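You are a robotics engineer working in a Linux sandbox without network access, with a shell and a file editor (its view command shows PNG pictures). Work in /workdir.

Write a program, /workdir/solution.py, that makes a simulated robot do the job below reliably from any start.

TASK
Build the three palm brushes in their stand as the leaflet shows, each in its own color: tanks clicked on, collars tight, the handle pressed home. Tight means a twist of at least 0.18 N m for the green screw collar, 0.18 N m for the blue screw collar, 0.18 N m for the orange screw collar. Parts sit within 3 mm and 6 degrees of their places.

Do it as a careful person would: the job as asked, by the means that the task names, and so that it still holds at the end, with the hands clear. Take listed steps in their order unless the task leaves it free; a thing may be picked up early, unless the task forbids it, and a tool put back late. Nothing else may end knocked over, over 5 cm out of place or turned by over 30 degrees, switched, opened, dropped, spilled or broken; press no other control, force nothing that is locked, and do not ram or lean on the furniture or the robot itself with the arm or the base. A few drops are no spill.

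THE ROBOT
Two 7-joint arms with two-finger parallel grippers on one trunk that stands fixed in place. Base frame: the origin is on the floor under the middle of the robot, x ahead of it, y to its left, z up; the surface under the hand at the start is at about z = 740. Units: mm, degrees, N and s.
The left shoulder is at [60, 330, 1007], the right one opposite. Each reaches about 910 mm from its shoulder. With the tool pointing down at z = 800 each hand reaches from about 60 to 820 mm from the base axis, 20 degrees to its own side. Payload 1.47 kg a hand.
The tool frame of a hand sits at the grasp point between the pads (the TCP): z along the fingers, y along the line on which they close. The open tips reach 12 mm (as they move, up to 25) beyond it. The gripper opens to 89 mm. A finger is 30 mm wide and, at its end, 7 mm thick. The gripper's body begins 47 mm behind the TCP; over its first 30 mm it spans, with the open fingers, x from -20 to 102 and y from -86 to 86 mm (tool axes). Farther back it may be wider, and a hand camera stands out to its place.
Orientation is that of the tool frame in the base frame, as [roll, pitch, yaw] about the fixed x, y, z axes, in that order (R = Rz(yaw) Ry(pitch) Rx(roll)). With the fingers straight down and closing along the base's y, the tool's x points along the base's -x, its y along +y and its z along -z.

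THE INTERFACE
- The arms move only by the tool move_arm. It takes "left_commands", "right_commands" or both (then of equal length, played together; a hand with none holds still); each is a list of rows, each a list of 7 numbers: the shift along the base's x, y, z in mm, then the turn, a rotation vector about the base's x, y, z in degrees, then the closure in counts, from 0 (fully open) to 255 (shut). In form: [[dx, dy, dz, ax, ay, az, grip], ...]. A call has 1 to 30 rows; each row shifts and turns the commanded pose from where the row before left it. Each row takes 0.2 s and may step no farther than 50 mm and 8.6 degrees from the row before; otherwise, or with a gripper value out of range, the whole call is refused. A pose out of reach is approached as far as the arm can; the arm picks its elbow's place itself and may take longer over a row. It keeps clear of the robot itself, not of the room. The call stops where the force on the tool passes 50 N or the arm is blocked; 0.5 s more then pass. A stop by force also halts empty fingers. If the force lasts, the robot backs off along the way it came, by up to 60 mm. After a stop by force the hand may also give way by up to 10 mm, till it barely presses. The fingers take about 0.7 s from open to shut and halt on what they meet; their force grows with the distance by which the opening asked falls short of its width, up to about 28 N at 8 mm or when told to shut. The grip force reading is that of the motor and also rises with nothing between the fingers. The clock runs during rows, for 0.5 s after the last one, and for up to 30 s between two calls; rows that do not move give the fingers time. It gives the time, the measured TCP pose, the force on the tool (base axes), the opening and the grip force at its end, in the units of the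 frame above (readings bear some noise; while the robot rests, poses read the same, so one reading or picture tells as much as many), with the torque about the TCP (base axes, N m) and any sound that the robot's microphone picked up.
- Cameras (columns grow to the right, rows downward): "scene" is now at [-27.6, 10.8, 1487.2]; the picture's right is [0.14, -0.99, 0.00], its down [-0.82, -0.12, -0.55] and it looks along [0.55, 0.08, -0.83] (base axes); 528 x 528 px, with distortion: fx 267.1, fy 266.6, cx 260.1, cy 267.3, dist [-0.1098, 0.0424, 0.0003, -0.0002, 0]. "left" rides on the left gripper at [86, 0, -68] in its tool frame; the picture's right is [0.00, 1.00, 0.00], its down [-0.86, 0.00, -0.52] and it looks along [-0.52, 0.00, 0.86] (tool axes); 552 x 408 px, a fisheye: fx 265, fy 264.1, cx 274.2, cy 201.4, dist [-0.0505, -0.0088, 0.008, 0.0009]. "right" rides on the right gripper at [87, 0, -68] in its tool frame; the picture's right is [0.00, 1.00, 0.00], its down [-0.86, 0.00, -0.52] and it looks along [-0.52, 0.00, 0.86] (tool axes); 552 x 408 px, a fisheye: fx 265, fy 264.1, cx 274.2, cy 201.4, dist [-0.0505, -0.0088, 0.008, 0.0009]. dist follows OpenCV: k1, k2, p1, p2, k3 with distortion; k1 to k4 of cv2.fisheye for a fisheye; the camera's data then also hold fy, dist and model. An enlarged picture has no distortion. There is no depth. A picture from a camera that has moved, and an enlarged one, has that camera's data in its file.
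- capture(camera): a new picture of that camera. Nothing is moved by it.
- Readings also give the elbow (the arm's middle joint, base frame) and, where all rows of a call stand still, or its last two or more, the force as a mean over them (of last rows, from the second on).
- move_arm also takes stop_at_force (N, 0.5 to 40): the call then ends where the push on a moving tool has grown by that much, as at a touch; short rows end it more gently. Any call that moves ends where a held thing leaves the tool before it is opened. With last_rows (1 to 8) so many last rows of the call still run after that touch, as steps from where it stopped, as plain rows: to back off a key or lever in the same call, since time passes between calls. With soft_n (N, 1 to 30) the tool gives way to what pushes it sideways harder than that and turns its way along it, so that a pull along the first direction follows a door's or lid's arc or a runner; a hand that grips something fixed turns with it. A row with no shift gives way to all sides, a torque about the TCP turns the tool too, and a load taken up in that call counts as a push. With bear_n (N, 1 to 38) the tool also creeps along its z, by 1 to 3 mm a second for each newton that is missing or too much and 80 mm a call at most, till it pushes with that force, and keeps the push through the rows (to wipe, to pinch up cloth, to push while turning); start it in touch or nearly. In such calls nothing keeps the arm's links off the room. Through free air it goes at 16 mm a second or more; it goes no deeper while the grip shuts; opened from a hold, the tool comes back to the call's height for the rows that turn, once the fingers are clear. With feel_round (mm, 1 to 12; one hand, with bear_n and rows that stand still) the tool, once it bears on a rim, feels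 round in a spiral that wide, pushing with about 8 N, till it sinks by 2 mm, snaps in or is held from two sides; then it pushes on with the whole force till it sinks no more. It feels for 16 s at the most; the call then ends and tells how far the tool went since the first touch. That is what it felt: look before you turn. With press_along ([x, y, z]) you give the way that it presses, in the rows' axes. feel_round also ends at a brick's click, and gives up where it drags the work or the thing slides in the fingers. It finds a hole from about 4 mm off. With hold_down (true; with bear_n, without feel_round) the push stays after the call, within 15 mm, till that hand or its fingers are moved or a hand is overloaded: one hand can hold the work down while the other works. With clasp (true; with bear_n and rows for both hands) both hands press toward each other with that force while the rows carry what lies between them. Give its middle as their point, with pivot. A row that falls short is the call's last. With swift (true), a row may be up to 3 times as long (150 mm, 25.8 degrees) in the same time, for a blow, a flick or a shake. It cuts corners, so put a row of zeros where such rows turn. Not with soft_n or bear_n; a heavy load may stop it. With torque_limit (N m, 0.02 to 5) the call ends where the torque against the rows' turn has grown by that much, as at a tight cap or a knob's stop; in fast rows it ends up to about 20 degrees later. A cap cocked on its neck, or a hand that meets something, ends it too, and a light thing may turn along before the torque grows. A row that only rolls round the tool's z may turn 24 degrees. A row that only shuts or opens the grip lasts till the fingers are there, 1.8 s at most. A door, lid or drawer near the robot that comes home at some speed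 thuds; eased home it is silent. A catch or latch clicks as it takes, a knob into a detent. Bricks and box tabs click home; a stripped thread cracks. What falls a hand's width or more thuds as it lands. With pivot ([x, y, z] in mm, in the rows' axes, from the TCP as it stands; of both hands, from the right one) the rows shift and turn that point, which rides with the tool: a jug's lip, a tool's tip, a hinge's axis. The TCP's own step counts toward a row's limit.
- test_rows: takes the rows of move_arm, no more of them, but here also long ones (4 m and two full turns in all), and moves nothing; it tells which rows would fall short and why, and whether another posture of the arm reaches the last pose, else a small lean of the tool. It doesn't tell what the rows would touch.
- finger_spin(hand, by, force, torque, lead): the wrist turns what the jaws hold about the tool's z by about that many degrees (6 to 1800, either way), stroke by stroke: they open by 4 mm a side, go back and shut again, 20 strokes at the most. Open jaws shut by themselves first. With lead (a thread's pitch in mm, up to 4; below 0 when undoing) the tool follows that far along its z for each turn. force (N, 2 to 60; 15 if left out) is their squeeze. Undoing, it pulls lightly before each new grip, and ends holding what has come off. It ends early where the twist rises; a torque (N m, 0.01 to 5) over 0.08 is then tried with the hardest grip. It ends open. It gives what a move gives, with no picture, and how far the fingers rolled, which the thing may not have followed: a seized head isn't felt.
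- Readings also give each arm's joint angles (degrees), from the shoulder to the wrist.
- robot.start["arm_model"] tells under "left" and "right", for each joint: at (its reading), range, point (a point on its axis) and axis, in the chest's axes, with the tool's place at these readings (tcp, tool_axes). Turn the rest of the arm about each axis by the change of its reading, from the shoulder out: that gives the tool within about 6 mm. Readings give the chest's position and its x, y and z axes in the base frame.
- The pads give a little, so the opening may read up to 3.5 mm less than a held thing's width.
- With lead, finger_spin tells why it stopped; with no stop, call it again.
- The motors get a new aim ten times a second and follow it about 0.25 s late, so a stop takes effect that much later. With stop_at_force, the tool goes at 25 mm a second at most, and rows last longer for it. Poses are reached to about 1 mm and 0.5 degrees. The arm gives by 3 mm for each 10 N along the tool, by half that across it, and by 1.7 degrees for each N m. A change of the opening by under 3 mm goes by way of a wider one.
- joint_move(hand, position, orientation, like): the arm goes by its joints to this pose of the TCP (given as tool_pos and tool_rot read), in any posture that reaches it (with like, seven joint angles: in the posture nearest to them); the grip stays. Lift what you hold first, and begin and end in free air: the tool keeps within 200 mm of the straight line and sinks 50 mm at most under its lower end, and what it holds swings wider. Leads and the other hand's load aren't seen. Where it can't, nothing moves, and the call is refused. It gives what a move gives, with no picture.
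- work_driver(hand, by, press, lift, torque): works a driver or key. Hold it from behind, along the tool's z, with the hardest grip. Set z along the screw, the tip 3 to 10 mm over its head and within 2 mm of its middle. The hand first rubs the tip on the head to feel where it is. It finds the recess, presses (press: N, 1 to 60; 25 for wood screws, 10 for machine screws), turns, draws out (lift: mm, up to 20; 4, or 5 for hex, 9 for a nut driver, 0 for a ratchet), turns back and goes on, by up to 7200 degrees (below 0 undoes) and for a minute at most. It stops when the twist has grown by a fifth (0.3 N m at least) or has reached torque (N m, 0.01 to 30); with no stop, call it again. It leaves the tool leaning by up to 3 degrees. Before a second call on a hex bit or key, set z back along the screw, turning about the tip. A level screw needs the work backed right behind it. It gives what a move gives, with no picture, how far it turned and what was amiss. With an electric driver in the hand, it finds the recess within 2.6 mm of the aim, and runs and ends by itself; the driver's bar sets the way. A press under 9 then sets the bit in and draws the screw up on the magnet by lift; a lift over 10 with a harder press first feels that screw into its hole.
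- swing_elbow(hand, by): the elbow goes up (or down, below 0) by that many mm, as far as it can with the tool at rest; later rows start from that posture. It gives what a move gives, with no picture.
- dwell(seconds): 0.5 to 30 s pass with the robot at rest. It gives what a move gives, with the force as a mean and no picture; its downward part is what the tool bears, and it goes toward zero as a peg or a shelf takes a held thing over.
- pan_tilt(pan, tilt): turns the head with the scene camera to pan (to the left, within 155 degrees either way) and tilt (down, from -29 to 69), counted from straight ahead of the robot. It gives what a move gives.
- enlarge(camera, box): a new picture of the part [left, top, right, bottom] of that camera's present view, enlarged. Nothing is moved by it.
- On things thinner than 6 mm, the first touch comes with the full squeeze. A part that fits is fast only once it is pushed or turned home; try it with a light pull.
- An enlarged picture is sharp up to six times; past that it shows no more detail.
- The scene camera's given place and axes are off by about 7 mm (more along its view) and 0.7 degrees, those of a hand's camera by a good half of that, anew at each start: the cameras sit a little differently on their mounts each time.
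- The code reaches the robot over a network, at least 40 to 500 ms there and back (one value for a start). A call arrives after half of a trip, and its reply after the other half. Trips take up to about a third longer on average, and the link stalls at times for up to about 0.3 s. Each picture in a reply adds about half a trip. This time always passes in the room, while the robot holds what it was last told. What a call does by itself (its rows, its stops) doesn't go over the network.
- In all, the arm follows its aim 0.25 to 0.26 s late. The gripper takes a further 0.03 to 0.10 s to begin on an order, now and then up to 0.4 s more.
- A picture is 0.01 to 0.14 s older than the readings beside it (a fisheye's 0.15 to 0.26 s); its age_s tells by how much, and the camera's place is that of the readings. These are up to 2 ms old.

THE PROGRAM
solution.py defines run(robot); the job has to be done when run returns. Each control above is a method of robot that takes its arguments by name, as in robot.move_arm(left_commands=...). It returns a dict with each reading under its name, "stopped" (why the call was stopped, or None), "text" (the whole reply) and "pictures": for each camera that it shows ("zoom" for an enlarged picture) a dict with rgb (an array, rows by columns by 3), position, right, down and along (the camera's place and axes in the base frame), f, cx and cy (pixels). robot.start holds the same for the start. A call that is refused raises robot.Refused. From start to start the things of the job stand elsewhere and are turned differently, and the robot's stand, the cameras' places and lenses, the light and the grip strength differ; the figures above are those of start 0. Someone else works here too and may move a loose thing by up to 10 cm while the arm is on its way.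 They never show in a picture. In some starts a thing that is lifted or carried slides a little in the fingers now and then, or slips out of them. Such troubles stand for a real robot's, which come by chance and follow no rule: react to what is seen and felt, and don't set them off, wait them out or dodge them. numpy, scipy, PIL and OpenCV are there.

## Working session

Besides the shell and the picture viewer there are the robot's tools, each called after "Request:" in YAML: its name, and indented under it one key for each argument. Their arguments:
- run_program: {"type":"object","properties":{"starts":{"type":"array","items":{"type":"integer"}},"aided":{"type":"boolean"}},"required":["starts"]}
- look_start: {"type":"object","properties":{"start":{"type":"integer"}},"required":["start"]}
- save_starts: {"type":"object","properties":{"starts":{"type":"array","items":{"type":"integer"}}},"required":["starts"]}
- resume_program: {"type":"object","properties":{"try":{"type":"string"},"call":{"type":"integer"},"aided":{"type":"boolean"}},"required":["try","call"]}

Start 0 reads:
clock: 0.0
left_tool_pos: [457.6, 448.5, 1038.9]
left_tool_rot: [180.0, 0.0, 180.0]
left_contact_force: [-0.5, -0.4, -0.9]
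left_ft_torque: [0.0, 0.01, 0.05]
left_gripper_width: 88.8
left_gripper_force: 0.1
left_joint angles: [-67.3, -18.1, 44.2, 117.9, 12.9, 75.7, 152.2]
left_elbow: [70.6, 265.3, 1297.3]
right_tool_pos: [518.5, -9.3, 989.3]
right_tool_rot: [-180.0, 0.0, -180.0]
right_contact_force: [0.7, 0.4, -0.2]
right_ft_torque: [0.04, 0.01, 0.01]
right_gripper_width: 88.5
right_gripper_force: 0.1
right_joint angles: [13.5, 18.1, 25.3, 92.0, -8.0, 71.7, -139.7]
right_elbow: [187.7, -274.7, 1270.3]
chest position: [0.0, -0.0, 1006.9]
chest axes: [[1.0, 0.0, 0.0], [0.0, 1.0, 0.0], [0.0, 0.0, 1.0]]
head pan, tilt: [8.3, 56.3]
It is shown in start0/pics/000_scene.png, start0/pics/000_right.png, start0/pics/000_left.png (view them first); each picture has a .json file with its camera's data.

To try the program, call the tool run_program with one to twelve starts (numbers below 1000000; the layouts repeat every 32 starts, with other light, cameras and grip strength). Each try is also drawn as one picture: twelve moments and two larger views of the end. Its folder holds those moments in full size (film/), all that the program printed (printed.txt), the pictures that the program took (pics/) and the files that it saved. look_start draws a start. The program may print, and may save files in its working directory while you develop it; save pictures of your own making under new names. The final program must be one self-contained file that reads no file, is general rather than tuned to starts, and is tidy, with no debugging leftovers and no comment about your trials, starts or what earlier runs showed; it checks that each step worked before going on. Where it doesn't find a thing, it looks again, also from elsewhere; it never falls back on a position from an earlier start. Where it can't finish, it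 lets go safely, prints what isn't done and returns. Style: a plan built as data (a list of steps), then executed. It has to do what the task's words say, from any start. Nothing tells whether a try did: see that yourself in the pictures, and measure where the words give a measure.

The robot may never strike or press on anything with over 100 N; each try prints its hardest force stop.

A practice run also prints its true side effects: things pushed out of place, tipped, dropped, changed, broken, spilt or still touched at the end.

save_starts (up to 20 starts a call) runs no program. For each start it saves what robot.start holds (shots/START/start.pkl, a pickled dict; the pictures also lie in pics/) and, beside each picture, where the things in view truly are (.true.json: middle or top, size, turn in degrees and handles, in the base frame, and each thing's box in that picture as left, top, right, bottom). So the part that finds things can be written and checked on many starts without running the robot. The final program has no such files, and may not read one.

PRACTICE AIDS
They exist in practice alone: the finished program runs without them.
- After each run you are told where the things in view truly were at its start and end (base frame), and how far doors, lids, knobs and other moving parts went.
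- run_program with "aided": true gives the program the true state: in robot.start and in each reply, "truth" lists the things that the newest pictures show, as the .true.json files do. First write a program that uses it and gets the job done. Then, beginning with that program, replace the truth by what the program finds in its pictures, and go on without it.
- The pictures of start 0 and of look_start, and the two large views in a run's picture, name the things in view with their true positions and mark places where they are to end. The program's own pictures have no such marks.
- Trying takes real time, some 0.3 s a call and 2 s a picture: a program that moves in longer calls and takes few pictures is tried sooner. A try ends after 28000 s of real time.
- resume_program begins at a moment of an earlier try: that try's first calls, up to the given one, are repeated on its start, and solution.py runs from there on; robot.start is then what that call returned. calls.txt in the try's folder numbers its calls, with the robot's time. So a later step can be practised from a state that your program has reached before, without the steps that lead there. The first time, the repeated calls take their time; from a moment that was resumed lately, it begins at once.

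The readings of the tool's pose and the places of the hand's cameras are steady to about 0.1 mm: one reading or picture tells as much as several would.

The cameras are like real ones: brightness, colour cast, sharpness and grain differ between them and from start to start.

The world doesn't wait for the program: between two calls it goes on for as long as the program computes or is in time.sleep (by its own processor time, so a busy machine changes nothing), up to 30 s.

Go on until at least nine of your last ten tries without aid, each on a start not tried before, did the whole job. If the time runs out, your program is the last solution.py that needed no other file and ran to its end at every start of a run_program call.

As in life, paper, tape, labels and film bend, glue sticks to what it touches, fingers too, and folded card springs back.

```bash
cd /workdir; ls -laR . | head -60; cat start0/pics/*.json; nproc; free -g; python3 -c "import cv2, scipy, numpy; print(cv2.__version__, scipy.__version__, numpy.__version__)"; pip list 2>/dev/null | head -80
```

```text
.:
total 16
drwxr-xr-x  4 agent agent 4096 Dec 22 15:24 .
drwxr-xr-x 22 root  root  4096 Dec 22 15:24 ..
drwxr-xr-x  2 agent agent 4096 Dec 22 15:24 pics
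drwxr-xr-x  3 agent agent 4096 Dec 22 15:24 start0

./pics:
total 8
drwxr-xr-x 2 agent agent 4096 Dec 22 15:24 .
drwxr-xr-x 4 agent agent 4096 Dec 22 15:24 ..

./start0:
total 12
drwxr-xr-x 3 agent agent 4096 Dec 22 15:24 .
drwxr-xr-x 4 agent agent 4096 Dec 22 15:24 ..
drwxr-xr-x 2 agent agent 4096 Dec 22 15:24 pics

./start0/pics:
total 1000
drwxr-xr-x 2 agent agent   4096 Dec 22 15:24 .
drwxr-xr-x 3 agent agent   4096 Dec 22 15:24 ..
-rw-r--r-- 1 agent agent    267 Jan  1  1970 000_left.json
-rw-r--r-- 1 agent agent 309969 Jan  1  1970 000_left.png
-rw-r--r-- 1 agent agent    266 Jan  1  1970 000_right.json
-rw-r--r-- 1 agent agent 329876 Jan  1  1970 000_right.png
-rw-r--r-- 1 agent agent    274 Jan  1  1970 000_scene.json
-rw-r--r-- 1 agent agent 359586 Jan  1  1970 000_scene.png
{"position": [371.5, 448.1, 1106.9], "right": [0.0005, 1.0, 0.0], "down": [0.8561, -0.0004, 0.5168], "along": [0.5168, -0.0002, -0.8561], "f": 265.0, "cx": 274.2, "cy": 201.4, "fy": 264.1, "dist": [-0.0505, -0.0088, 0.008, 0.0009], "model": "fisheye", "age_s": 0.193}{"position": [431.6, -9.3, 1056.6], "right": [0.0005, 1.0, 0.0004], "down": [0.856, -0.0006, 0.5169], "along": [0.5169, 0.0001, -0.856], "f": 265.0, "cx": 274.2, "cy": 201.4, "fy": 264.1, "dist": [-0.0505, -0.0088, 0.008, 0.0009], "model": "fisheye", "age_s": 0.207}{"position": [-27.6, 10.8, 1487.2], "right": [0.1435, -0.9896, 0.0], "down": [-0.8236, -0.1195, -0.5544], "along": [0.5487, 0.0796, -0.8322], "f": 267.1, "cx": 260.1, "cy": 267.3, "fy": 266.6, "dist": [-0.1098, 0.0424, 0.0003, -0.0002, 0], "model": "radial", "age_s": 0.037}2
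               total        used        free      shared  buff/cache   available
Mem:               3           0           3           0           0           3
Swap:              0           0           0
4.12.0 1.16.1 2.3.5
```

View /workdir/start0/pics/000_scene.png

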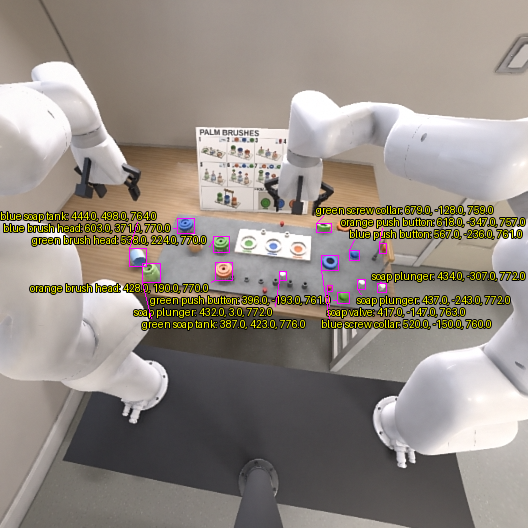

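View /workdir/start0/pics/000_right.png

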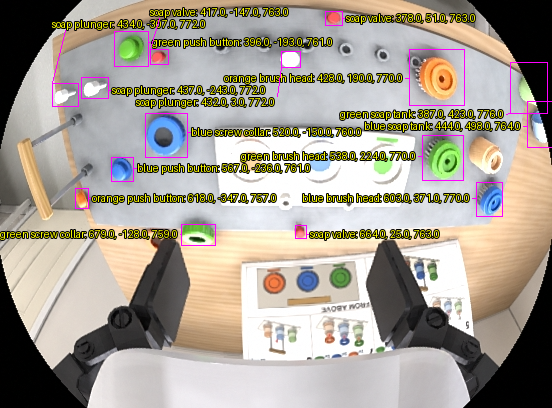

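View /workdir/start0/pics/000_left.png

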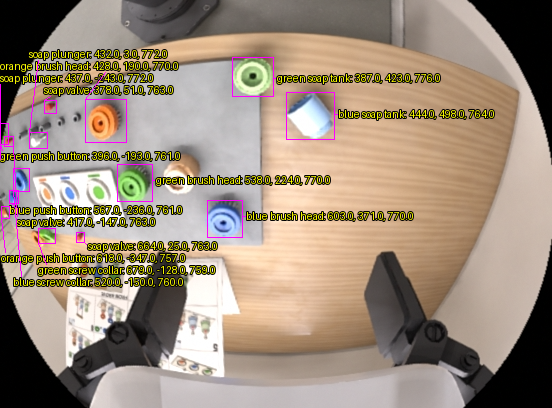

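Request:
save_starts:
  starts: [0,1,2,3,4,5,6,7,8,9,10,11,12,13,14,15]

```text
shots/0: start.pkl, pics/000_scene.true.json, pics/000_right.true.json, pics/000_left.true.json
shots/1: start.pkl, pics/000_scene.true.json, pics/000_right.true.json, pics/000_left.true.json
shots/2: start.pkl, pics/000_scene.true.json, pics/000_right.true.json, pics/000_left.true.json
shots/3: start.pkl, pics/000_scene.true.json, pics/000_right.true.json, pics/000_left.true.json
shots/4: start.pkl, pics/000_scene.true.json, pics/000_right.true.json, pics/000_left.true.json
shots/5: start.pkl, pics/000_scene.true.json, pics/000_right.true.json, pics/000_left.true.json
shots/6: start.pkl, pics/000_scene.true.json, pics/000_right.true.json, pics/000_left.true.json
shots/7: start.pkl, pics/000_scene.true.json, pics/000_right.true.json, pics/000_left.true.json
shots/8: start.pkl, pics/000_scene.true.json, pics/000_right.true.json, pics/000_left.true.json
shots/9: start.pkl, pics/000_scene.true.json, pics/000_right.true.json, pics/000_left.true.json
shots/10: start.pkl, pics/000_scene.true.json, pics/000_right.true.json, pics/000_left.true.json
shots/11: start.pkl, pics/000_scene.true.json, pics/000_right.true.json, pics/000_left.true.json
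shots/12: start.pkl, pics/000_scene.true.json, pics/000_right.true.json, pics/000_left.true.json
shots/13: start.pkl, pics/000_scene.true.json, pics/000_right.true.json, pics/000_left.true.json
shots/14: start.pkl, pics/000_scene.true.json, pics/000_right.true.json, pics/000_left.true.json
shots/15: start.pkl, pics/000_scene.true.json, pics/000_right.true.json, pics/000_left.true.json
```

Request:
look_start:
  start: 0

```text
clock: 0.0
left_tool_pos: [457.6, 448.5, 1038.9]
left_tool_rot: [180.0, 0.0, 180.0]
left_contact_force: [-0.5, -0.4, -0.9]
left_ft_torque: [0.0, 0.01, 0.05]
left_gripper_width: 88.8
left_gripper_force: 0.1
left_joint angles: [-67.3, -18.1, 44.2, 117.9, 12.9, 75.7, 152.2]
left_elbow: [70.6, 265.3, 1297.3]
right_tool_pos: [518.5, -9.3, 989.3]
right_tool_rot: [-180.0, 0.0, -180.0]
right_contact_force: [0.7, 0.4, -0.2]
right_ft_torque: [0.04, 0.01, 0.01]
right_gripper_width: 88.5
right_gripper_force: 0.1
right_joint angles: [13.5, 18.1, 25.3, 92.0, -8.0, 71.7, -139.7]
right_elbow: [187.7, -274.7, 1270.3]
chest position: [0.0, -0.0, 1006.9]
chest axes: [[1.0, 0.0, 0.0], [0.0, 1.0, 0.0], [0.0, 0.0, 1.0]]
head pan, tilt: [8.3, 56.3]
pictures: runs/002_start0/pics/000_scene.png, runs/002_start0/pics/000_right.png, runs/002_start0/pics/000_left.png
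```

```bash
cd /workdir; cat shots/0/pics/000_scene.true.json | head -c 5000; echo; python3 -c "
import pickle
d=pickle.load(open('shots/0/start.pkl','rb'))
for k,v in d.items():
    if k=='pictures':
        for c,p in v.items(): print(c,{a:(b if a!='rgb' else b.shape) for a,b in p.items()})
    else: print(k,repr(v))
"
```

```text
{"time_s": 0.0, "things": [{"name": "green brush head", "centre": [538.0, 224.0, 770.0], "size": [53.0, 53.0, 36.0], "yaw": 96.0, "tilt": 0, "foot_top_z": [752.0, 788.0], "box": [213, 236, 229, 252]}, {"name": "soap valve", "centre": [378.0, 51.0, 763.0], "size": [14.0, 14.0, 22.0], "yaw": -29.0, "tilt": 0, "foot_top_z": [752.0, 774.0]}, {"name": "soap plunger", "centre": [434.0, -307.0, 772.0], "size": [18.0, 18.0, 40.0], "yaw": 177.0, "tilt": 0, "foot_top_z": [752.0, 792.0], "box": [377, 283, 386, 292]}, {"name": "green push button", "centre": [396.0, -193.0, 761.0], "size": [35.0, 35.0, 18.0], "yaw": 85.0, "tilt": 0, "foot_top_z": [752.0, 769.0], "box": [337, 292, 349, 303]}, {"name": "blue brush head", "centre": [603.0, 371.0, 770.0], "size": [53.0, 53.0, 36.0], "yaw": 65.0, "tilt": 0, "foot_top_z": [752.0, 788.0], "box": [177, 218, 194, 233]}, {"name": "soap valve", "centre": [664.0, 25.0, 763.0], "size": [14.0, 14.0, 22.0], "yaw": 57.0, "tilt": 0, "foot_top_z": [752.0, 774.0]}, {"name": "soap plunger", "centre": [437.0, -243.0, 772.0], "size": [18.0, 18.0, 40.0], "yaw": 21.0, "tilt": 0, "foot_top_z": [752.0, 792.0], "box": [357, 279, 365, 289]}, {"name": "blue push button", "centre": [567.0, -236.0, 761.0], "size": [35.0, 35.0, 18.0], "yaw": 171.0, "tilt": 0, "foot_top_z": [752.0, 769.0], "box": [349, 250, 359, 260]}, {"name": "orange brush head", "centre": [428.0, 190.0, 770.0], "size": [53.0, 53.0, 36.0], "yaw": 26.0, "tilt": 0, "foot_top_z":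 [752.0, 788.0], "box": [215, 262, 232, 280]}, {"name": "soap valve", "centre": [417.0, -147.0, 763.0], "size": [14.0, 14.0, 22.0], "yaw": -32.0, "tilt": 0, "foot_top_z": [752.0, 774.0], "box": [327, 285, 332, 291]}, {"name": "soap plunger", "centre": [432.0, 3.0, 772.0], "size": [18.0, 18.0, 40.0], "yaw": -56.0, "tilt": 0, "foot_top_z": [752.0, 792.0], "box": [279, 271, 286, 280]}, {"name": "orange push button", "centre": [618.0, -347.0, 757.0], "size": [35.0, 35.0, 18.0], "yaw": 52.0, "tilt": 36, "foot_top_z": [736.0, 779.0], "box": [379, 243, 386, 253]}, {"name": "green soap tank", "centre": [387.0, 423.0, 776.0], "size": [46.0, 46.0, 48.0], "yaw": 48.0, "tilt": 0, "foot_top_z": [752.0, 800.0], "box": [142, 263, 160, 282]}, {"name": "green screw collar", "centre": [679.0, -128.0, 759.0], "size": [50.0, 50.0, 16.0], "yaw": -55.0, "tilt": 29, "foot_top_z": [735.0, 783.0], "box": [316, 223, 331, 232]}, {"name": "blue soap tank", "centre": [444.0, 498.0, 764.0], "size": [46.0, 46.0, 48.0], "yaw": 130.0, "tilt": 90, "foot_top_z": [731.0, 796.0], "box": [129, 248, 146, 266]}, {"name": "blue screw collar", "centre": [520.0, -150.0, 760.0], "size": [50.0, 50.0, 16.0], "yaw": -90.0, "tilt": 0, "foot_top_z": [752.0, 768.0], "box": [321, 255, 338, 270]}]}
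stopped None
text 'clock: 0.0\nleft_tool_pos: [457.6, 448.5, 1038.9]\nleft_tool_rot: [180.0, 0.0, 180.0]\nleft_contact_force: [-0.5, -0.4, -0.9]\nleft_ft_torque: [0.0, 0.01, 0.05]\nleft_gripper_width: 88.8\nleft_gripper_force: 0.1\nleft_joint angles: [-67.3, -18.1, 44.2, 117.9, 12.9, 75.7, 152.2]\nleft_elbow: [70.6, 265.3, 1297.3]\nright_tool_pos: [518.5, -9.3, 989.3]\nright_tool_rot: [-180.0, 0.0, -180.0]\nright_contact_force: [0.7, 0.4, -0.2]\nright_ft_torque: [0.04, 0.01, 0.01]\nright_gripper_width: 88.5\nright_gripper_force: 0.1\nright_joint angles: [13.5, 18.1, 25.3, 92.0, -8.0, 71.7, -139.7]\nright_elbow: [187.7, -274.7, 1270.3]\nchest position: [0.0, -0.0, 1006.9]\nchest axes: [[1.0, 0.0, 0.0], [0.0, 1.0, 0.0], [0.0, 0.0, 1.0]]\nhead pan, tilt: [8.3, 56.3]'
clock 0.0
left_tool_pos [457.6, 448.5, 1038.9]
left_tool_rot [180.0, 0.0, 180.0]
left_contact_force [-0.5, -0.4, -0.9]
left_ft_torque [0.0, 0.01, 0.05]
left_gripper_width 88.8
left_gripper_force 0.1
left_joint angles [-67.3, -18.1, 44.2, 117.9, 12.9, 75.7, 152.2]
left_elbow [70.6, 265.3, 1297.3]
right_tool_pos [518.5, -9.3, 989.3]
right_tool_rot [-180.0, 0.0, -180.0]
right_contact_force [0.7, 0.4, -0.2]
right_ft_torque [0.04, 0.01, 0.01]
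right_gripper_width 88.5
right_gripper_force 0.1
right_joint angles [13.5, 18.1, 25.3, 92.0, -8.0, 71.7, -139.7]
right_elbow [187.7, -274.7, 1270.3]
chest position [0.0, -0.0, 1006.9]
chest axes [[1.0, 0.0, 0.0], [0.0, 1.0, 0.0], [0.0, 0.0, 1.0]]
head pan, tilt [8.3, 56.3]
scene {'position': array([ -27.6,   10.8, 1487.2]), 'right': array([ 0.1435, -0.9896,  0.    ]), 'down': array([-0.8236, -0.1195, -0.5544]), 'along': array([ 0.5487,  0.0796, -0.8322]), 'f': 267.1, 'cx': 260.1, 'cy': 267.3, 'fy': 266.6, 'dist': array([-0.1098,  0.0424,  0.0003, -0.0002,  0.    ]), 'model': 'radial', 'age_s': 0.037, 'rgb': (528, 528, 3)}
right {'position': array([ 431.6,   -9.3, 1056.6]), 'right': array([5.e-04, 1.e+00, 4.e-04]), 'down': array([ 8.560e-01, -6.000e-04,  5.169e-01]), 'along': array([ 5.169e-01,  1.000e-04, -8.560e-01]), 'f': 265.0, 'cx': 274.2, 'cy': 201.4, 'fy': 264.1, 'dist': array([-0.0505, -0.0088,  0.008 ,  0.0009]), 'model': 'fisheye', 'age_s': 0.207, 'rgb': (408, 552, 3)}
left {'position': array([ 371.5,  448.1, 1106.9]), 'right': array([5.e-04, 1.e+00, 0.e+00]), 'down': array([ 8.561e-01, -4.000e-04,  5.168e-01]), 'along': array([ 5.168e-01, -2.000e-04, -8.561e-01]), 'f': 265.0, 'cx': 274.2, 'cy': 201.4, 'fy': 264.1, 'dist': array([-0.0505, -0.0088,  0.008 ,  0.0009]), 'model': 'fisheye', 'age_s': 0.193, 'rgb': (408, 552, 3)}
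arm_model {'left': {'at': [-67.32, -18.14, 44.19, 117.89, 12.94, 75.7, 152.17], 'range': [[-175.0, 175.0], [-116.0, 118.0], [-175.0, 175.0], [-3.0, 181.0], [-175.0, 175.0], [-95.0, 178.0], [-175.0, 175.0]], 'point': [[60.0, 330.0, 0.0], [60.0, 330.0, 0.0], [24.8, 245.8, 278.4], [72.4, 264.7, 290.2], [390.5, 413.0, 278.7], [390.5, 413.0, 278.7], [457.7, 448.5, 181.7]], 'axis': [[0.0, 0.0, -1.0], [-0.9226, 0.3857, 0.0], [0.1201, 0.2873, -0.9503], [-0.4061, 0.8877, 0.2171], [-0.8569, -0.4524, 0.2471], [-0.4669, 0.8843, 0.0001], [0.0001, 0.0, 1.0]], 'slides': [False, False, False, False, False, False, False], 'tcp': [457.6, 448.5, 31.9], 'tool_axes': [[-1.0, -0.0001, 0.0001], [-0.0001, 1.0, 0.0], [-0.0001, 0.0, -1.0]]}, 'right': {'at': [13.55, 18.09, 25.33, 92.02, -8.04, 71.69, -139.68], 'range': [[-175.0, 175.0], [-116.0, 118.0], [-175.0, 175.0], [-3.0, 181.0], [-175.0, 175.0], [-95.0, 178.0], [-175.0, 175.0]], 'point': [[60.0, -330.0, 0.0], [60.0, -330.0, 0.0], [148.5, -308.7, 278.5], [187.0, -276.3, 263.8], [460.4, -58.6, 229.1], [460.4, -58.6, 229.1], [518.4, -9.4, 132.1]], 'axis': [[0.0, 0.0, 1.0], [-0.2343, 0.9722, 0.0], [0.3019, 0.0727, 0.9506], [-0.607, 0.7835, 0.1328], [0.724, 0.6142, -0.3141], [-0.6469, 0.7626, 0.0001], [0.0, 0.0001, -1.0]], 'slides': [False, False, False, False, False, False, False], 'tcp': [518.4, -9.4, -17.7], 'tool_axes': [[-1.0, 0.0002, 0.0], [0.0002, 1.0, 0.0001], [0.0, 0.0001, -1.0]]}}
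```

```bash
cd /workdir; cat > solution.py <<'EOF'
import numpy as np, os, sys
def run(robot):
    print(os.getcwd(), os.listdir('.'), sys.version, dir(robot))
    print(robot.start.get('truth'))
    r = robot.move_arm(right_commands=[[-10,-45,5,0,0,0,0]]*10)
    print(r['text'], r.keys(), r['pictures'].keys())
    r = robot.enlarge(camera='scene', box=[190,120,300,220])
    print(r['text']); print({k:(v if k!='rgb' else v.shape) for k,v in r['pictures']['zoom'].items()})
    r = robot.enlarge(camera='scene', box=[230,205,320,295])
    r = robot.enlarge(camera='scene', box=[310,215,400,305])
    r = robot.enlarge(camera='scene', box=[125,195,235,305])
    r = robot.capture(camera='scene')
    for t in r['truth']: print(t)
EOF
```

```text
(no output)
```

Request:
run_program:
  starts: [0]
  aided: true

```text
start 0: the program ran to its end; ended at 3 s after 6 calls; force stops 0; side effects: none; picture: runs/003_start0/film.png
truly, at the start (base frame, mm): green brush head middle [538.0, 224.0, 770.0], turned 96.0 degrees; soap valve middle [378.0, 51.0, 763.0], turned -29.0 degrees; soap plunger middle [434.0, -307.0, 772.0], turned 177.0 degrees; green push button middle [396.0, -193.0, 761.0], turned 85.0 degrees; blue brush head middle [603.0, 371.0, 770.0], turned 65.0 degrees; soap valve middle [664.0, 25.0, 763.0], turned 57.0 degrees; soap plunger middle [437.0, -243.0, 772.0], turned 21.0 degrees; blue push button middle [567.0, -236.0, 761.0], turned 171.0 degrees; orange brush head middle [428.0, 190.0, 770.0], turned 26.0 degrees; soap valve middle [417.0, -147.0, 763.0], turned -32.0 degrees; soap plunger middle [432.0, 3.0, 772.0], turned -56.0 degrees; orange push button middle [618.0, -347.0, 757.0], turned 52.0 degrees; green soap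 tank middle [387.0, 423.0, 776.0], turned 48.0 degrees; green screw collar middle [679.0, -128.0, 759.0], turned -55.0 degrees; blue soap tank middle [444.0, 498.0, 764.0], turned 130.0 degrees; blue screw collar middle [520.0, -150.0, 760.0], turned -90.0 degrees
truly, at the end (base frame, mm): green brush head middle [538.0, 224.0, 770.0], turned 96.0 degrees; soap valve middle [378.0, 51.0, 763.0], turned -29.0 degrees; soap plunger middle [434.0, -307.0, 772.0], turned 177.0 degrees; green push button middle [396.0, -193.0, 761.0], turned 85.0 degrees; blue brush head middle [603.0, 371.0, 770.0], turned 65.0 degrees; soap valve middle [664.0, 25.0, 763.0], turned 57.0 degrees; soap plunger middle [437.0, -243.0, 772.0], turned 21.0 degrees; blue push button middle [567.0, -236.0, 761.0], turned 171.0 degrees; orange brush head middle [428.0, 190.0, 770.0], turned 26.0 degrees; soap valve middle [417.0, -147.0, 763.0], turned -32.0 degrees; soap plunger middle [432.0, 3.0, 772.0], turned -56.0 degrees; orange push button middle [618.0, -347.0, 757.0], turned 52.0 degrees; green soap tank middle [387.0, 423.0, 776.0], turned 48.0 degrees; green screw collar middle [679.0, -128.0, 759.0], turned -55.0 degrees; blue soap tank middle [444.0, 498.0, 764.0], turned 130.0 degrees; blue screw collar middle [520.0, -150.0, 760.0], turned -90.0 degrees
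ay([ 1.435e-01, -9.897e-01, -1.000e-04]), 'down': array([-0.8236, -0.1194, -0.5544]), 'along': array([ 0.5487,  0.0796, -0.8322]), 'f': 1235.5, 'cx': 336.7, 'cy': 728.7, 'age_s': 0.025, 'rgb': (528, 528, 3)}
{'name': 'green brush head', 'centre': [538.0, 224.0, 770.0], 'size': [53.0, 53.0, 36.0], 'yaw': 96.0, 'tilt': 0, 'foot_top_z': [752.0, 788.0]}
{'name': 'soap valve', 'centre': [378.0, 51.0, 763.0], 'size': [14.0, 14.0, 22.0], 'yaw': -29.0, 'tilt': 0, 'foot_top_z': [752.0, 774.0]}
{'name': 'soap plunger', 'centre': [434.0, -307.0, 772.0], 'size': [18.0, 18.0, 40.0], 'yaw': 177.0, 'tilt': 0, 'foot_top_z': [752.0, 792.0]}
{'name': 'green push button', 'centre': [396.0, -193.0, 761.0], 'size': [35.0, 35.0, 18.0], 'yaw': 85.0, 'tilt': 0, 'foot_top_z': [752.0, 769.0]}
{'name': 'blue brush head', 'centre': [603.0, 371.0, 770.0], 'size': [53.0, 53.0, 36.0], 'yaw': 65.0, 'tilt': 0, 'foot_top_z': [752.0, 788.0]}
{'name': 'soap valve', 'centre': [664.0, 25.0, 763.0], 'size': [14.0, 14.0, 22.0], 'yaw': 57.0, 'tilt': 0, 'foot_top_z': [752.0, 774.0]}
{'name': 'soap plunger', 'centre': [437.0, -243.0, 772.0], 'size': [18.0, 18.0, 40.0], 'yaw': 21.0, 'tilt': 0, 'foot_top_z': [752.0, 792.0]}
{'name': 'blue push button', 'centre': [567.0, -236.0, 761.0], 'size': [35.0, 35.0, 18.0], 'yaw': 171.0, 'tilt': 0, 'foot_top_z': [752.0, 769.0]}
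{'name': 'orange brush head', 'centre': [428.0, 190.0, 770.0], 'size': [53.0, 53.0, 36.0], 'yaw': 26.0, 'tilt': 0, 'foot_top_z': [752.0, 788.0]}
{'name': 'soap valve', 'centre': [417.0, -147.0, 763.0], 'size': [14.0, 14.0, 22.0], 'yaw': -32.0, 'tilt': 0, 'foot_top_z': [752.0, 774.0]}
{'name': 'soap plunger', 'centre': [432.0, 3.0, 772.0], 'size': [18.0, 18.0, 40.0], 'yaw': -56.0, 'tilt': 0, 'foot_top_z': [752.0, 792.0]}
{'name': 'orange push button', 'centre': [618.0, -347.0, 757.0], 'size': [35.0, 35.0, 18.0], 'yaw': 52.0, 'tilt': 36, 'foot_top_z': [736.0, 779.0]}
{'name': 'green soap tank', 'centre': [387.0, 423.0, 776.0], 'size': [46.0, 46.0, 48.0], 'yaw': 48.0, 'tilt': 0, 'foot_top_z': [752.0, 800.0]}
{'name': 'green screw collar', 'centre': [679.0, -128.0, 759.0], 'size': [50.0, 50.0, 16.0], 'yaw': -55.0, 'tilt': 29, 'foot_top_z': [735.0, 783.0]}
{'name': 'blue soap tank', 'centre': [444.0, 498.0, 764.0], 'size': [46.0, 46.0, 48.0], 'yaw': 130.0, 'tilt': 90, 'foot_top_z': [731.0, 796.0]}
{'name': 'blue screw collar', 'centre': [520.0, -150.0, 760.0], 'size': [50.0, 50.0, 16.0], 'yaw': -90.0, 'tilt': 0, 'foot_top_z': [752.0, 768.0]}
```

```bash
cd /workdir; ls -R runs/003_start0 | head -50; head -c 1200 runs/003_start0/printed.txt; cat runs/003_start0/calls.txt
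```

```text
runs/003_start0:
calls.txt
film
film.png
pics
printed.txt
solution.py

runs/003_start0/film:
00_0s.png
01_0s.png
02_0s.png
03_3s.png
04_3s.png
05_3s.png
06_3s.png
07_3s.png
08_3s.png
09_3s.png
10_3s.png
11_3s.png

runs/003_start0/pics:
000_left.json
000_left.png
000_right.json
000_right.png
000_scene.json
000_scene.png
002_zoom.json
002_zoom.png
003_zoom.json
003_zoom.png
004_zoom.json
004_zoom.png
005_zoom.json
005_zoom.png
006_scene.json
006_scene.png
/workdir/runs/003_start0 ['.link', 'solution.py', 'printed.txt', 'pics'] 3.13.15 (main, Aug  5 2026, 12:25:43) [GCC 15.3.0] ['Refused', '__class__', '__delattr__', '__dict__', '__dir__', '__doc__', '__eq__', '__firstlineno__', '__format__', '__ge__', '__getattr__', '__getattribute__', '__getstate__', '__gt__', '__hash__', '__init__', '__init_subclass__', '__le__', '__lt__', '__module__', '__ne__', '__new__', '__reduce__', '__reduce_ex__', '__repr__', '__setattr__', '__sizeof__', '__static_attributes__', '__str__', '__subclasshook__', '__weakref__', '_answer', '_n', 'start']
[{'name': 'green brush head', 'centre': [538.0, 224.0, 770.0], 'size': [53.0, 53.0, 36.0], 'yaw': 96.0, 'tilt': 0, 'foot_top_z': [752.0, 788.0]}, {'name': 'soap valve', 'centre': [378.0, 51.0, 763.0], 'size': [14.0, 14.0, 22.0], 'yaw': -29.0, 'tilt': 0, 'foot_top_z': [752.0, 774.0]}, {'name': 'soap plunger', 'centre': [434.0, -307.0, 772.0], 'size': [18.0, 18.0, 40.0], 'yaw': 177.0, 'tilt': 0, 'foot_top_z': [752.0, 792.0]}, {'name': 'green push button', 'centre': [396.0, -193.0, 761.0], 'size': [35.0, 35.0, 18.0], 'yaw': 85.0, 'tilt': 0, 'foot_top_z': [752.0, 769.0]}, {'name': 'blue brush head', 'centre': [603.01 2.6 s move_arm
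2 2.6 s enlarge
3 2.7 s enlarge
4 2.8 s enlarge
5 2.9 s enlarge
6 3.0 s capture
```

View /workdir/runs/003_start0/film.png

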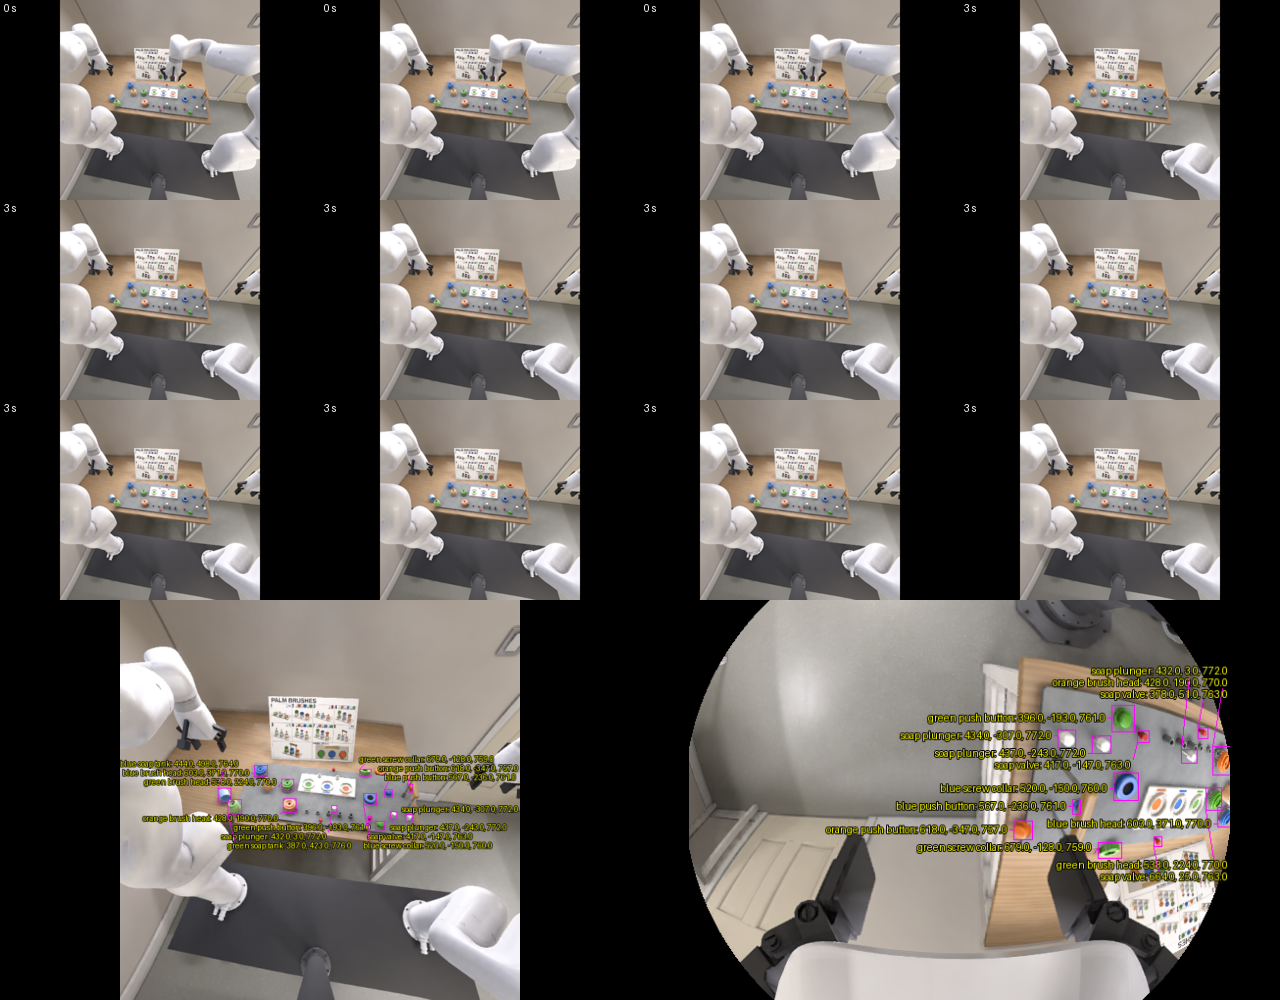

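View /workdir/runs/003_start0/pics/002_zoom.png

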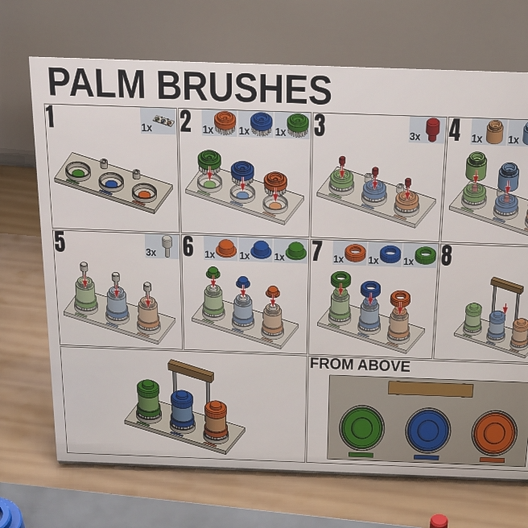

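```bash
cd /workdir; mkdir -p tools tmp; cat > tools/mont.py <<'EOF'
#!/usr/bin/env python3
# mont.py out cols scale files...
import sys, cv2, numpy as np, os
out=sys.argv[1]; cols=int(sys.argv[2]); sc=float(sys.argv[3]); fs=sys.argv[4:]
ims=[]
for f in fs:
    im=cv2.imread(f)
    im=cv2.resize(im,None,fx=sc,fy=sc,interpolation=cv2.INTER_AREA if sc<1 else cv2.INTER_CUBIC)
    lab='/'.join(f.split('/')[-3::2]).replace('.png','')
    cv2.putText(im,lab,(3,12),0,0.4,(0,0,0),3); cv2.putText(im,lab,(3,12),0,0.4,(0,255,255),1)
    ims.append(im)
h=max(i.shape[0] for i in ims); w=max(i.shape[1] for i in ims)
rows=(len(ims)+cols-1)//cols
M=np.zeros((rows*h,cols*w,3),np.uint8)
for k,i in enumerate(ims):
    M[k//cols*h:k//cols*h+i.shape[0],k%cols*w:k%cols*w+i.shape[1]]=i
cv2.imwrite(out,M)
EOF
chmod +x tools/mont.py; tools/mont.py tmp/m.png 3 1 runs/003_start0/pics/00[345]_zoom.png
```

```text
(no output)
```

View /workdir/tmp/m.png

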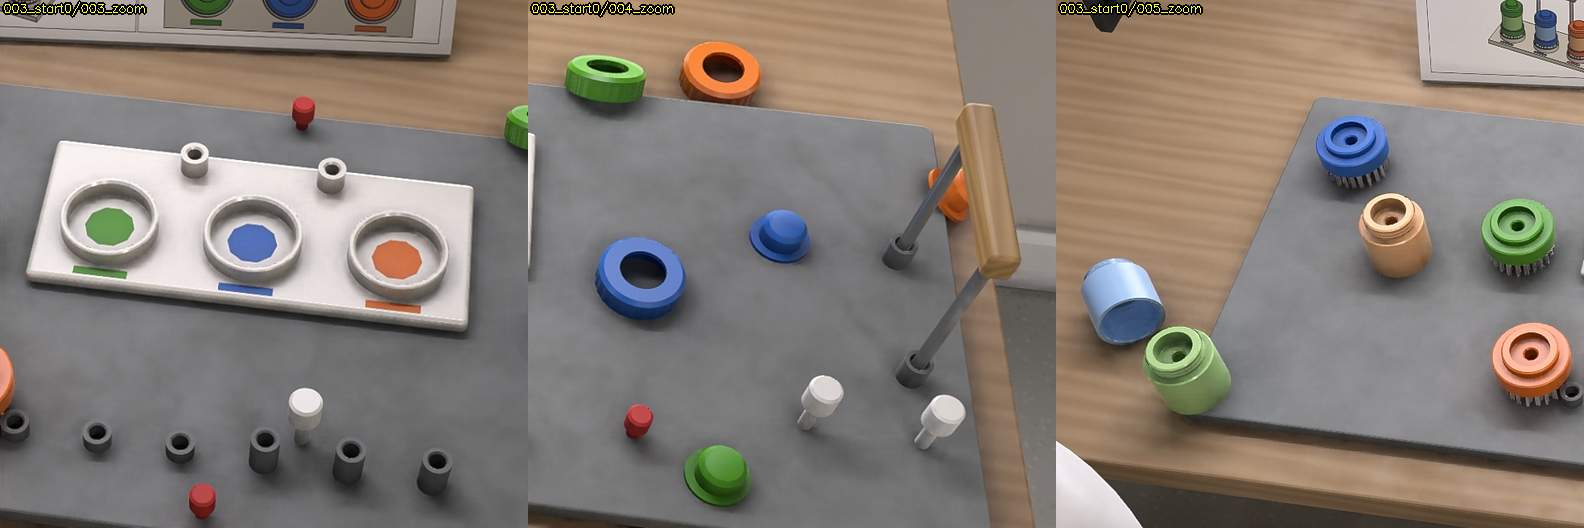

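```bash
cd /workdir; cat > tools/truth.py <<'EOF'
import json,glob,sys
def truth(s):
    T={}
    for f in glob.glob(f'/workdir/shots/{s}/pics/*.true.json'):
        for t in json.load(open(f))['things']:
            T[(t['name'],tuple(t.get('centre',t.get('top'))))]=t
    return sorted(T.values(),key=lambda t:t['name'].split()[::-1])
if __name__=='__main__':
    for s in sys.argv[1:]:
        T=truth(s)
        xs=[t['centre'][0] for t in T]; ys=[t['centre'][1] for t in T]
        print(s,len(T),'x',min(xs),max(xs),'y',min(ys),max(ys), 'odd:', [(t['name'],t['centre'],t['tilt']) for t in T if t['tilt']>0 or t['foot_top_z'][0]!=752])
EOF
python3 tools/truth.py $(seq 0 15); python3 -c "
import sys; sys.path.insert(0,'tools')
from truth import truth
S={}
for s in range(16):
    for t in truth(s): S.setdefault((t['name'],tuple(t['size'])),[]).append(s)
for k in sorted(S): print(k,len(S[k]))
"
python3 - <<'EOF'
import cv2,numpy as np
ims=[cv2.resize(cv2.imread(f'/workdir/shots/{s}/pics/000_scene.png')[100:350,80:450],None,fx=1.15,fy=1.15) for s in range(1,13)]
cv2.imwrite('/workdir/tmp/m.png',np.vstack([np.hstack(ims[i*3:i*3+3]) for i in range(4)]))
EOF
```

```text
0 16 x 378.0 679.0 y -347.0 498.0 odd: [('orange push button', [618.0, -347.0, 757.0], 36), ('green screw collar', [679.0, -128.0, 759.0], 29), ('blue soap tank', [444.0, 498.0, 764.0], 90)]
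1 16 x 294.0 659.0 y -242.0 474.0 odd: [('blue push button', [633.0, 44.0, 757.0], 34), ('green screw collar', [632.0, -193.0, 758.0], 25), ('green brush head', [294.0, 151.0, 764.0], 17), ('soap plunger', [306.0, 261.0, 760.0], 0), ('green soap tank', [659.0, 350.0, 764.0], 0), ('soap valve', [296.0, 354.0, 751.0], 0), ('soap valve', [636.0, 209.0, 751.0], 0)]
2 16 x 385.0 687.0 y -352.0 378.0 odd: [('blue screw collar', [684.0, -185.0, 757.0], 22), ('green screw collar', [680.0, 14.0, 759.0], 28), ('green brush head', [687.0, 363.0, 766.0], 24)]
3 16 x 350.0 695.0 y -400.0 469.0 odd: [('blue push button', [591.0, -400.0, 756.0], 31), ('green push button', [681.0, -148.0, 758.0], 42), ('blue brush head', [686.0, 170.0, 767.0], 25), ('soap plunger', [356.0, 86.0, 760.0], 0), ('green soap tank', [429.0, 469.0, 764.0], 180), ('soap valve', [350.0, -41.0, 751.0], 0), ('soap valve', [695.0, -49.0, 751.0], 0)]
4 16 x 340.0 708.0 y -204.0 455.0 odd: [('green push button', [683.0, -20.0, 757.0], 35), ('orange brush head', [708.0, 354.0, 758.0], 0), ('soap plunger', [355.0, 215.0, 760.0], 0), ('soap valve', [340.0, 445.0, 751.0], 0)]
5 16 x 347.0 714.0 y -355.0 337.0 odd: [('blue push button', [347.0, -135.0, 755.0], 21), ('green soap tank', [714.0, 53.0, 764.0], 90)]
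6 16 x 394.0 757.0 y -322.0 395.0 odd: [('blue screw collar', [757.0, -270.0, 748.0], 0), ('blue soap tank', [394.0, 395.0, 770.0], 19), ('soap valve', [394.0, 275.0, 751.0], 0)]
7 16 x 238.0 564.0 y -397.0 391.0 odd: [('blue push button', [251.0, -209.0, 755.0], 24), ('green brush head', [513.0, 391.0, 767.0], 25), ('soap plunger', [238.0, 58.0, 760.0], 0), ('soap plunger', [406.0, -397.0, 760.0], 0)]
8 16 x 335.0 795.0 y -338.0 357.0 odd: [('green push button', [683.0, -191.0, 757.0], 33), ('blue screw collar', [683.0, -124.0, 757.0], 23), ('soap plunger', [795.0, -246.0, 749.0], 90), ('soap valve', [335.0, 227.0, 751.0], 0)]
9 16 x 336.0 696.0 y -380.0 316.0 odd: [('blue push button', [346.0, -171.0, 749.0], 0), ('orange push button', [696.0, -56.0, 749.0], 0), ('blue screw collar', [382.0, -380.0, 760.0], 2), ('green brush head', [686.0, 46.0, 767.0], 25), ('orange brush head', [348.0, 294.0, 765.0], 19), ('soap plunger', [695.0, -200.0, 760.0], 0), ('soap plunger', [339.0, 87.0, 760.0], 0), ('soap valve', [336.0, -38.0, 751.0], 0)]
10 16 x 246.0 603.0 y -367.0 419.0 odd: [('blue push button', [250.0, -224.0, 755.0], 23), ('orange push button', [258.0, -92.0, 758.0], 38), ('soap plunger', [246.0, -283.0, 760.0], 0), ('soap plunger', [258.0, 103.0, 760.0], 0), ('blue soap tank', [463.0, 419.0, 764.0], 180), ('green soap tank', [603.0, 277.0, 769.0], 15)]
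11 16 x 253.0 589.0 y -331.0 475.0 odd: [('green push button', [253.0, -230.0, 756.0], 27), ('green screw collar', [258.0, -114.0, 758.0], 25), ('soap plunger', [581.0, -147.0, 760.0], 0), ('blue soap tank', [494.0, 475.0, 764.0], 180), ('soap valve', [589.0, 24.0, 747.0], 90)]
12 16 x 348.0 697.0 y -312.0 349.0 odd: [('blue screw collar', [354.0, -201.0, 756.0], 21), ('blue brush head', [348.0, 132.0, 765.0], 20), ('orange brush head', [686.0, 108.0, 767.0], 25), ('soap plunger', [352.0, 224.0, 760.0], 0), ('soap plunger', [686.0, -138.0, 760.0], 0), ('blue soap tank', [697.0, 349.0, 770.0], 18)]
13 16 x 249.0 598.0 y -339.0 379.0 odd: [('blue screw collar', [598.0, -339.0, 754.0], 15), ('soap plunger', [595.0, -15.0, 752.0], 99), ('soap valve', [249.0, 62.0, 747.0], 90)]
14 16 x 238.0 616.0 y -274.0 450.0 odd: [('blue screw collar', [616.0, -251.0, 748.0], 0), ('green brush head', [593.0, 142.0, 765.0], 19), ('orange brush head', [370.0, 450.0, 765.0], 18), ('soap plunger', [238.0, 72.0, 760.0], 0), ('green soap tank', [615.0, 314.0, 764.0], 0)]
15 16 x 348.0 709.0 y -326.0 363.0 odd: [('blue push button', [694.0, -30.0, 749.0], 0), ('green screw collar', [709.0, -302.0, 748.0], 0), ('soap plunger', [348.0, 27.0, 760.0], 0)]
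('blue brush head', (53.0, 53.0, 36.0)) 16
('blue push button', (35.0, 35.0, 18.0)) 16
('blue screw collar', (50.0, 50.0, 16.0)) 16
('blue soap tank', (46.0, 46.0, 48.0)) 16
('green brush head', (53.0, 53.0, 36.0)) 16
('green push button', (35.0, 35.0, 18.0)) 16
('green screw collar', (50.0, 50.0, 16.0)) 16
('green soap tank', (46.0, 46.0, 48.0)) 16
('orange brush head', (53.0, 53.0, 36.0)) 16
('orange push button', (35.0, 35.0, 18.0)) 16
('soap plunger', (18.0, 18.0, 40.0)) 48
('soap valve', (14.0, 14.0, 22.0)) 48
```

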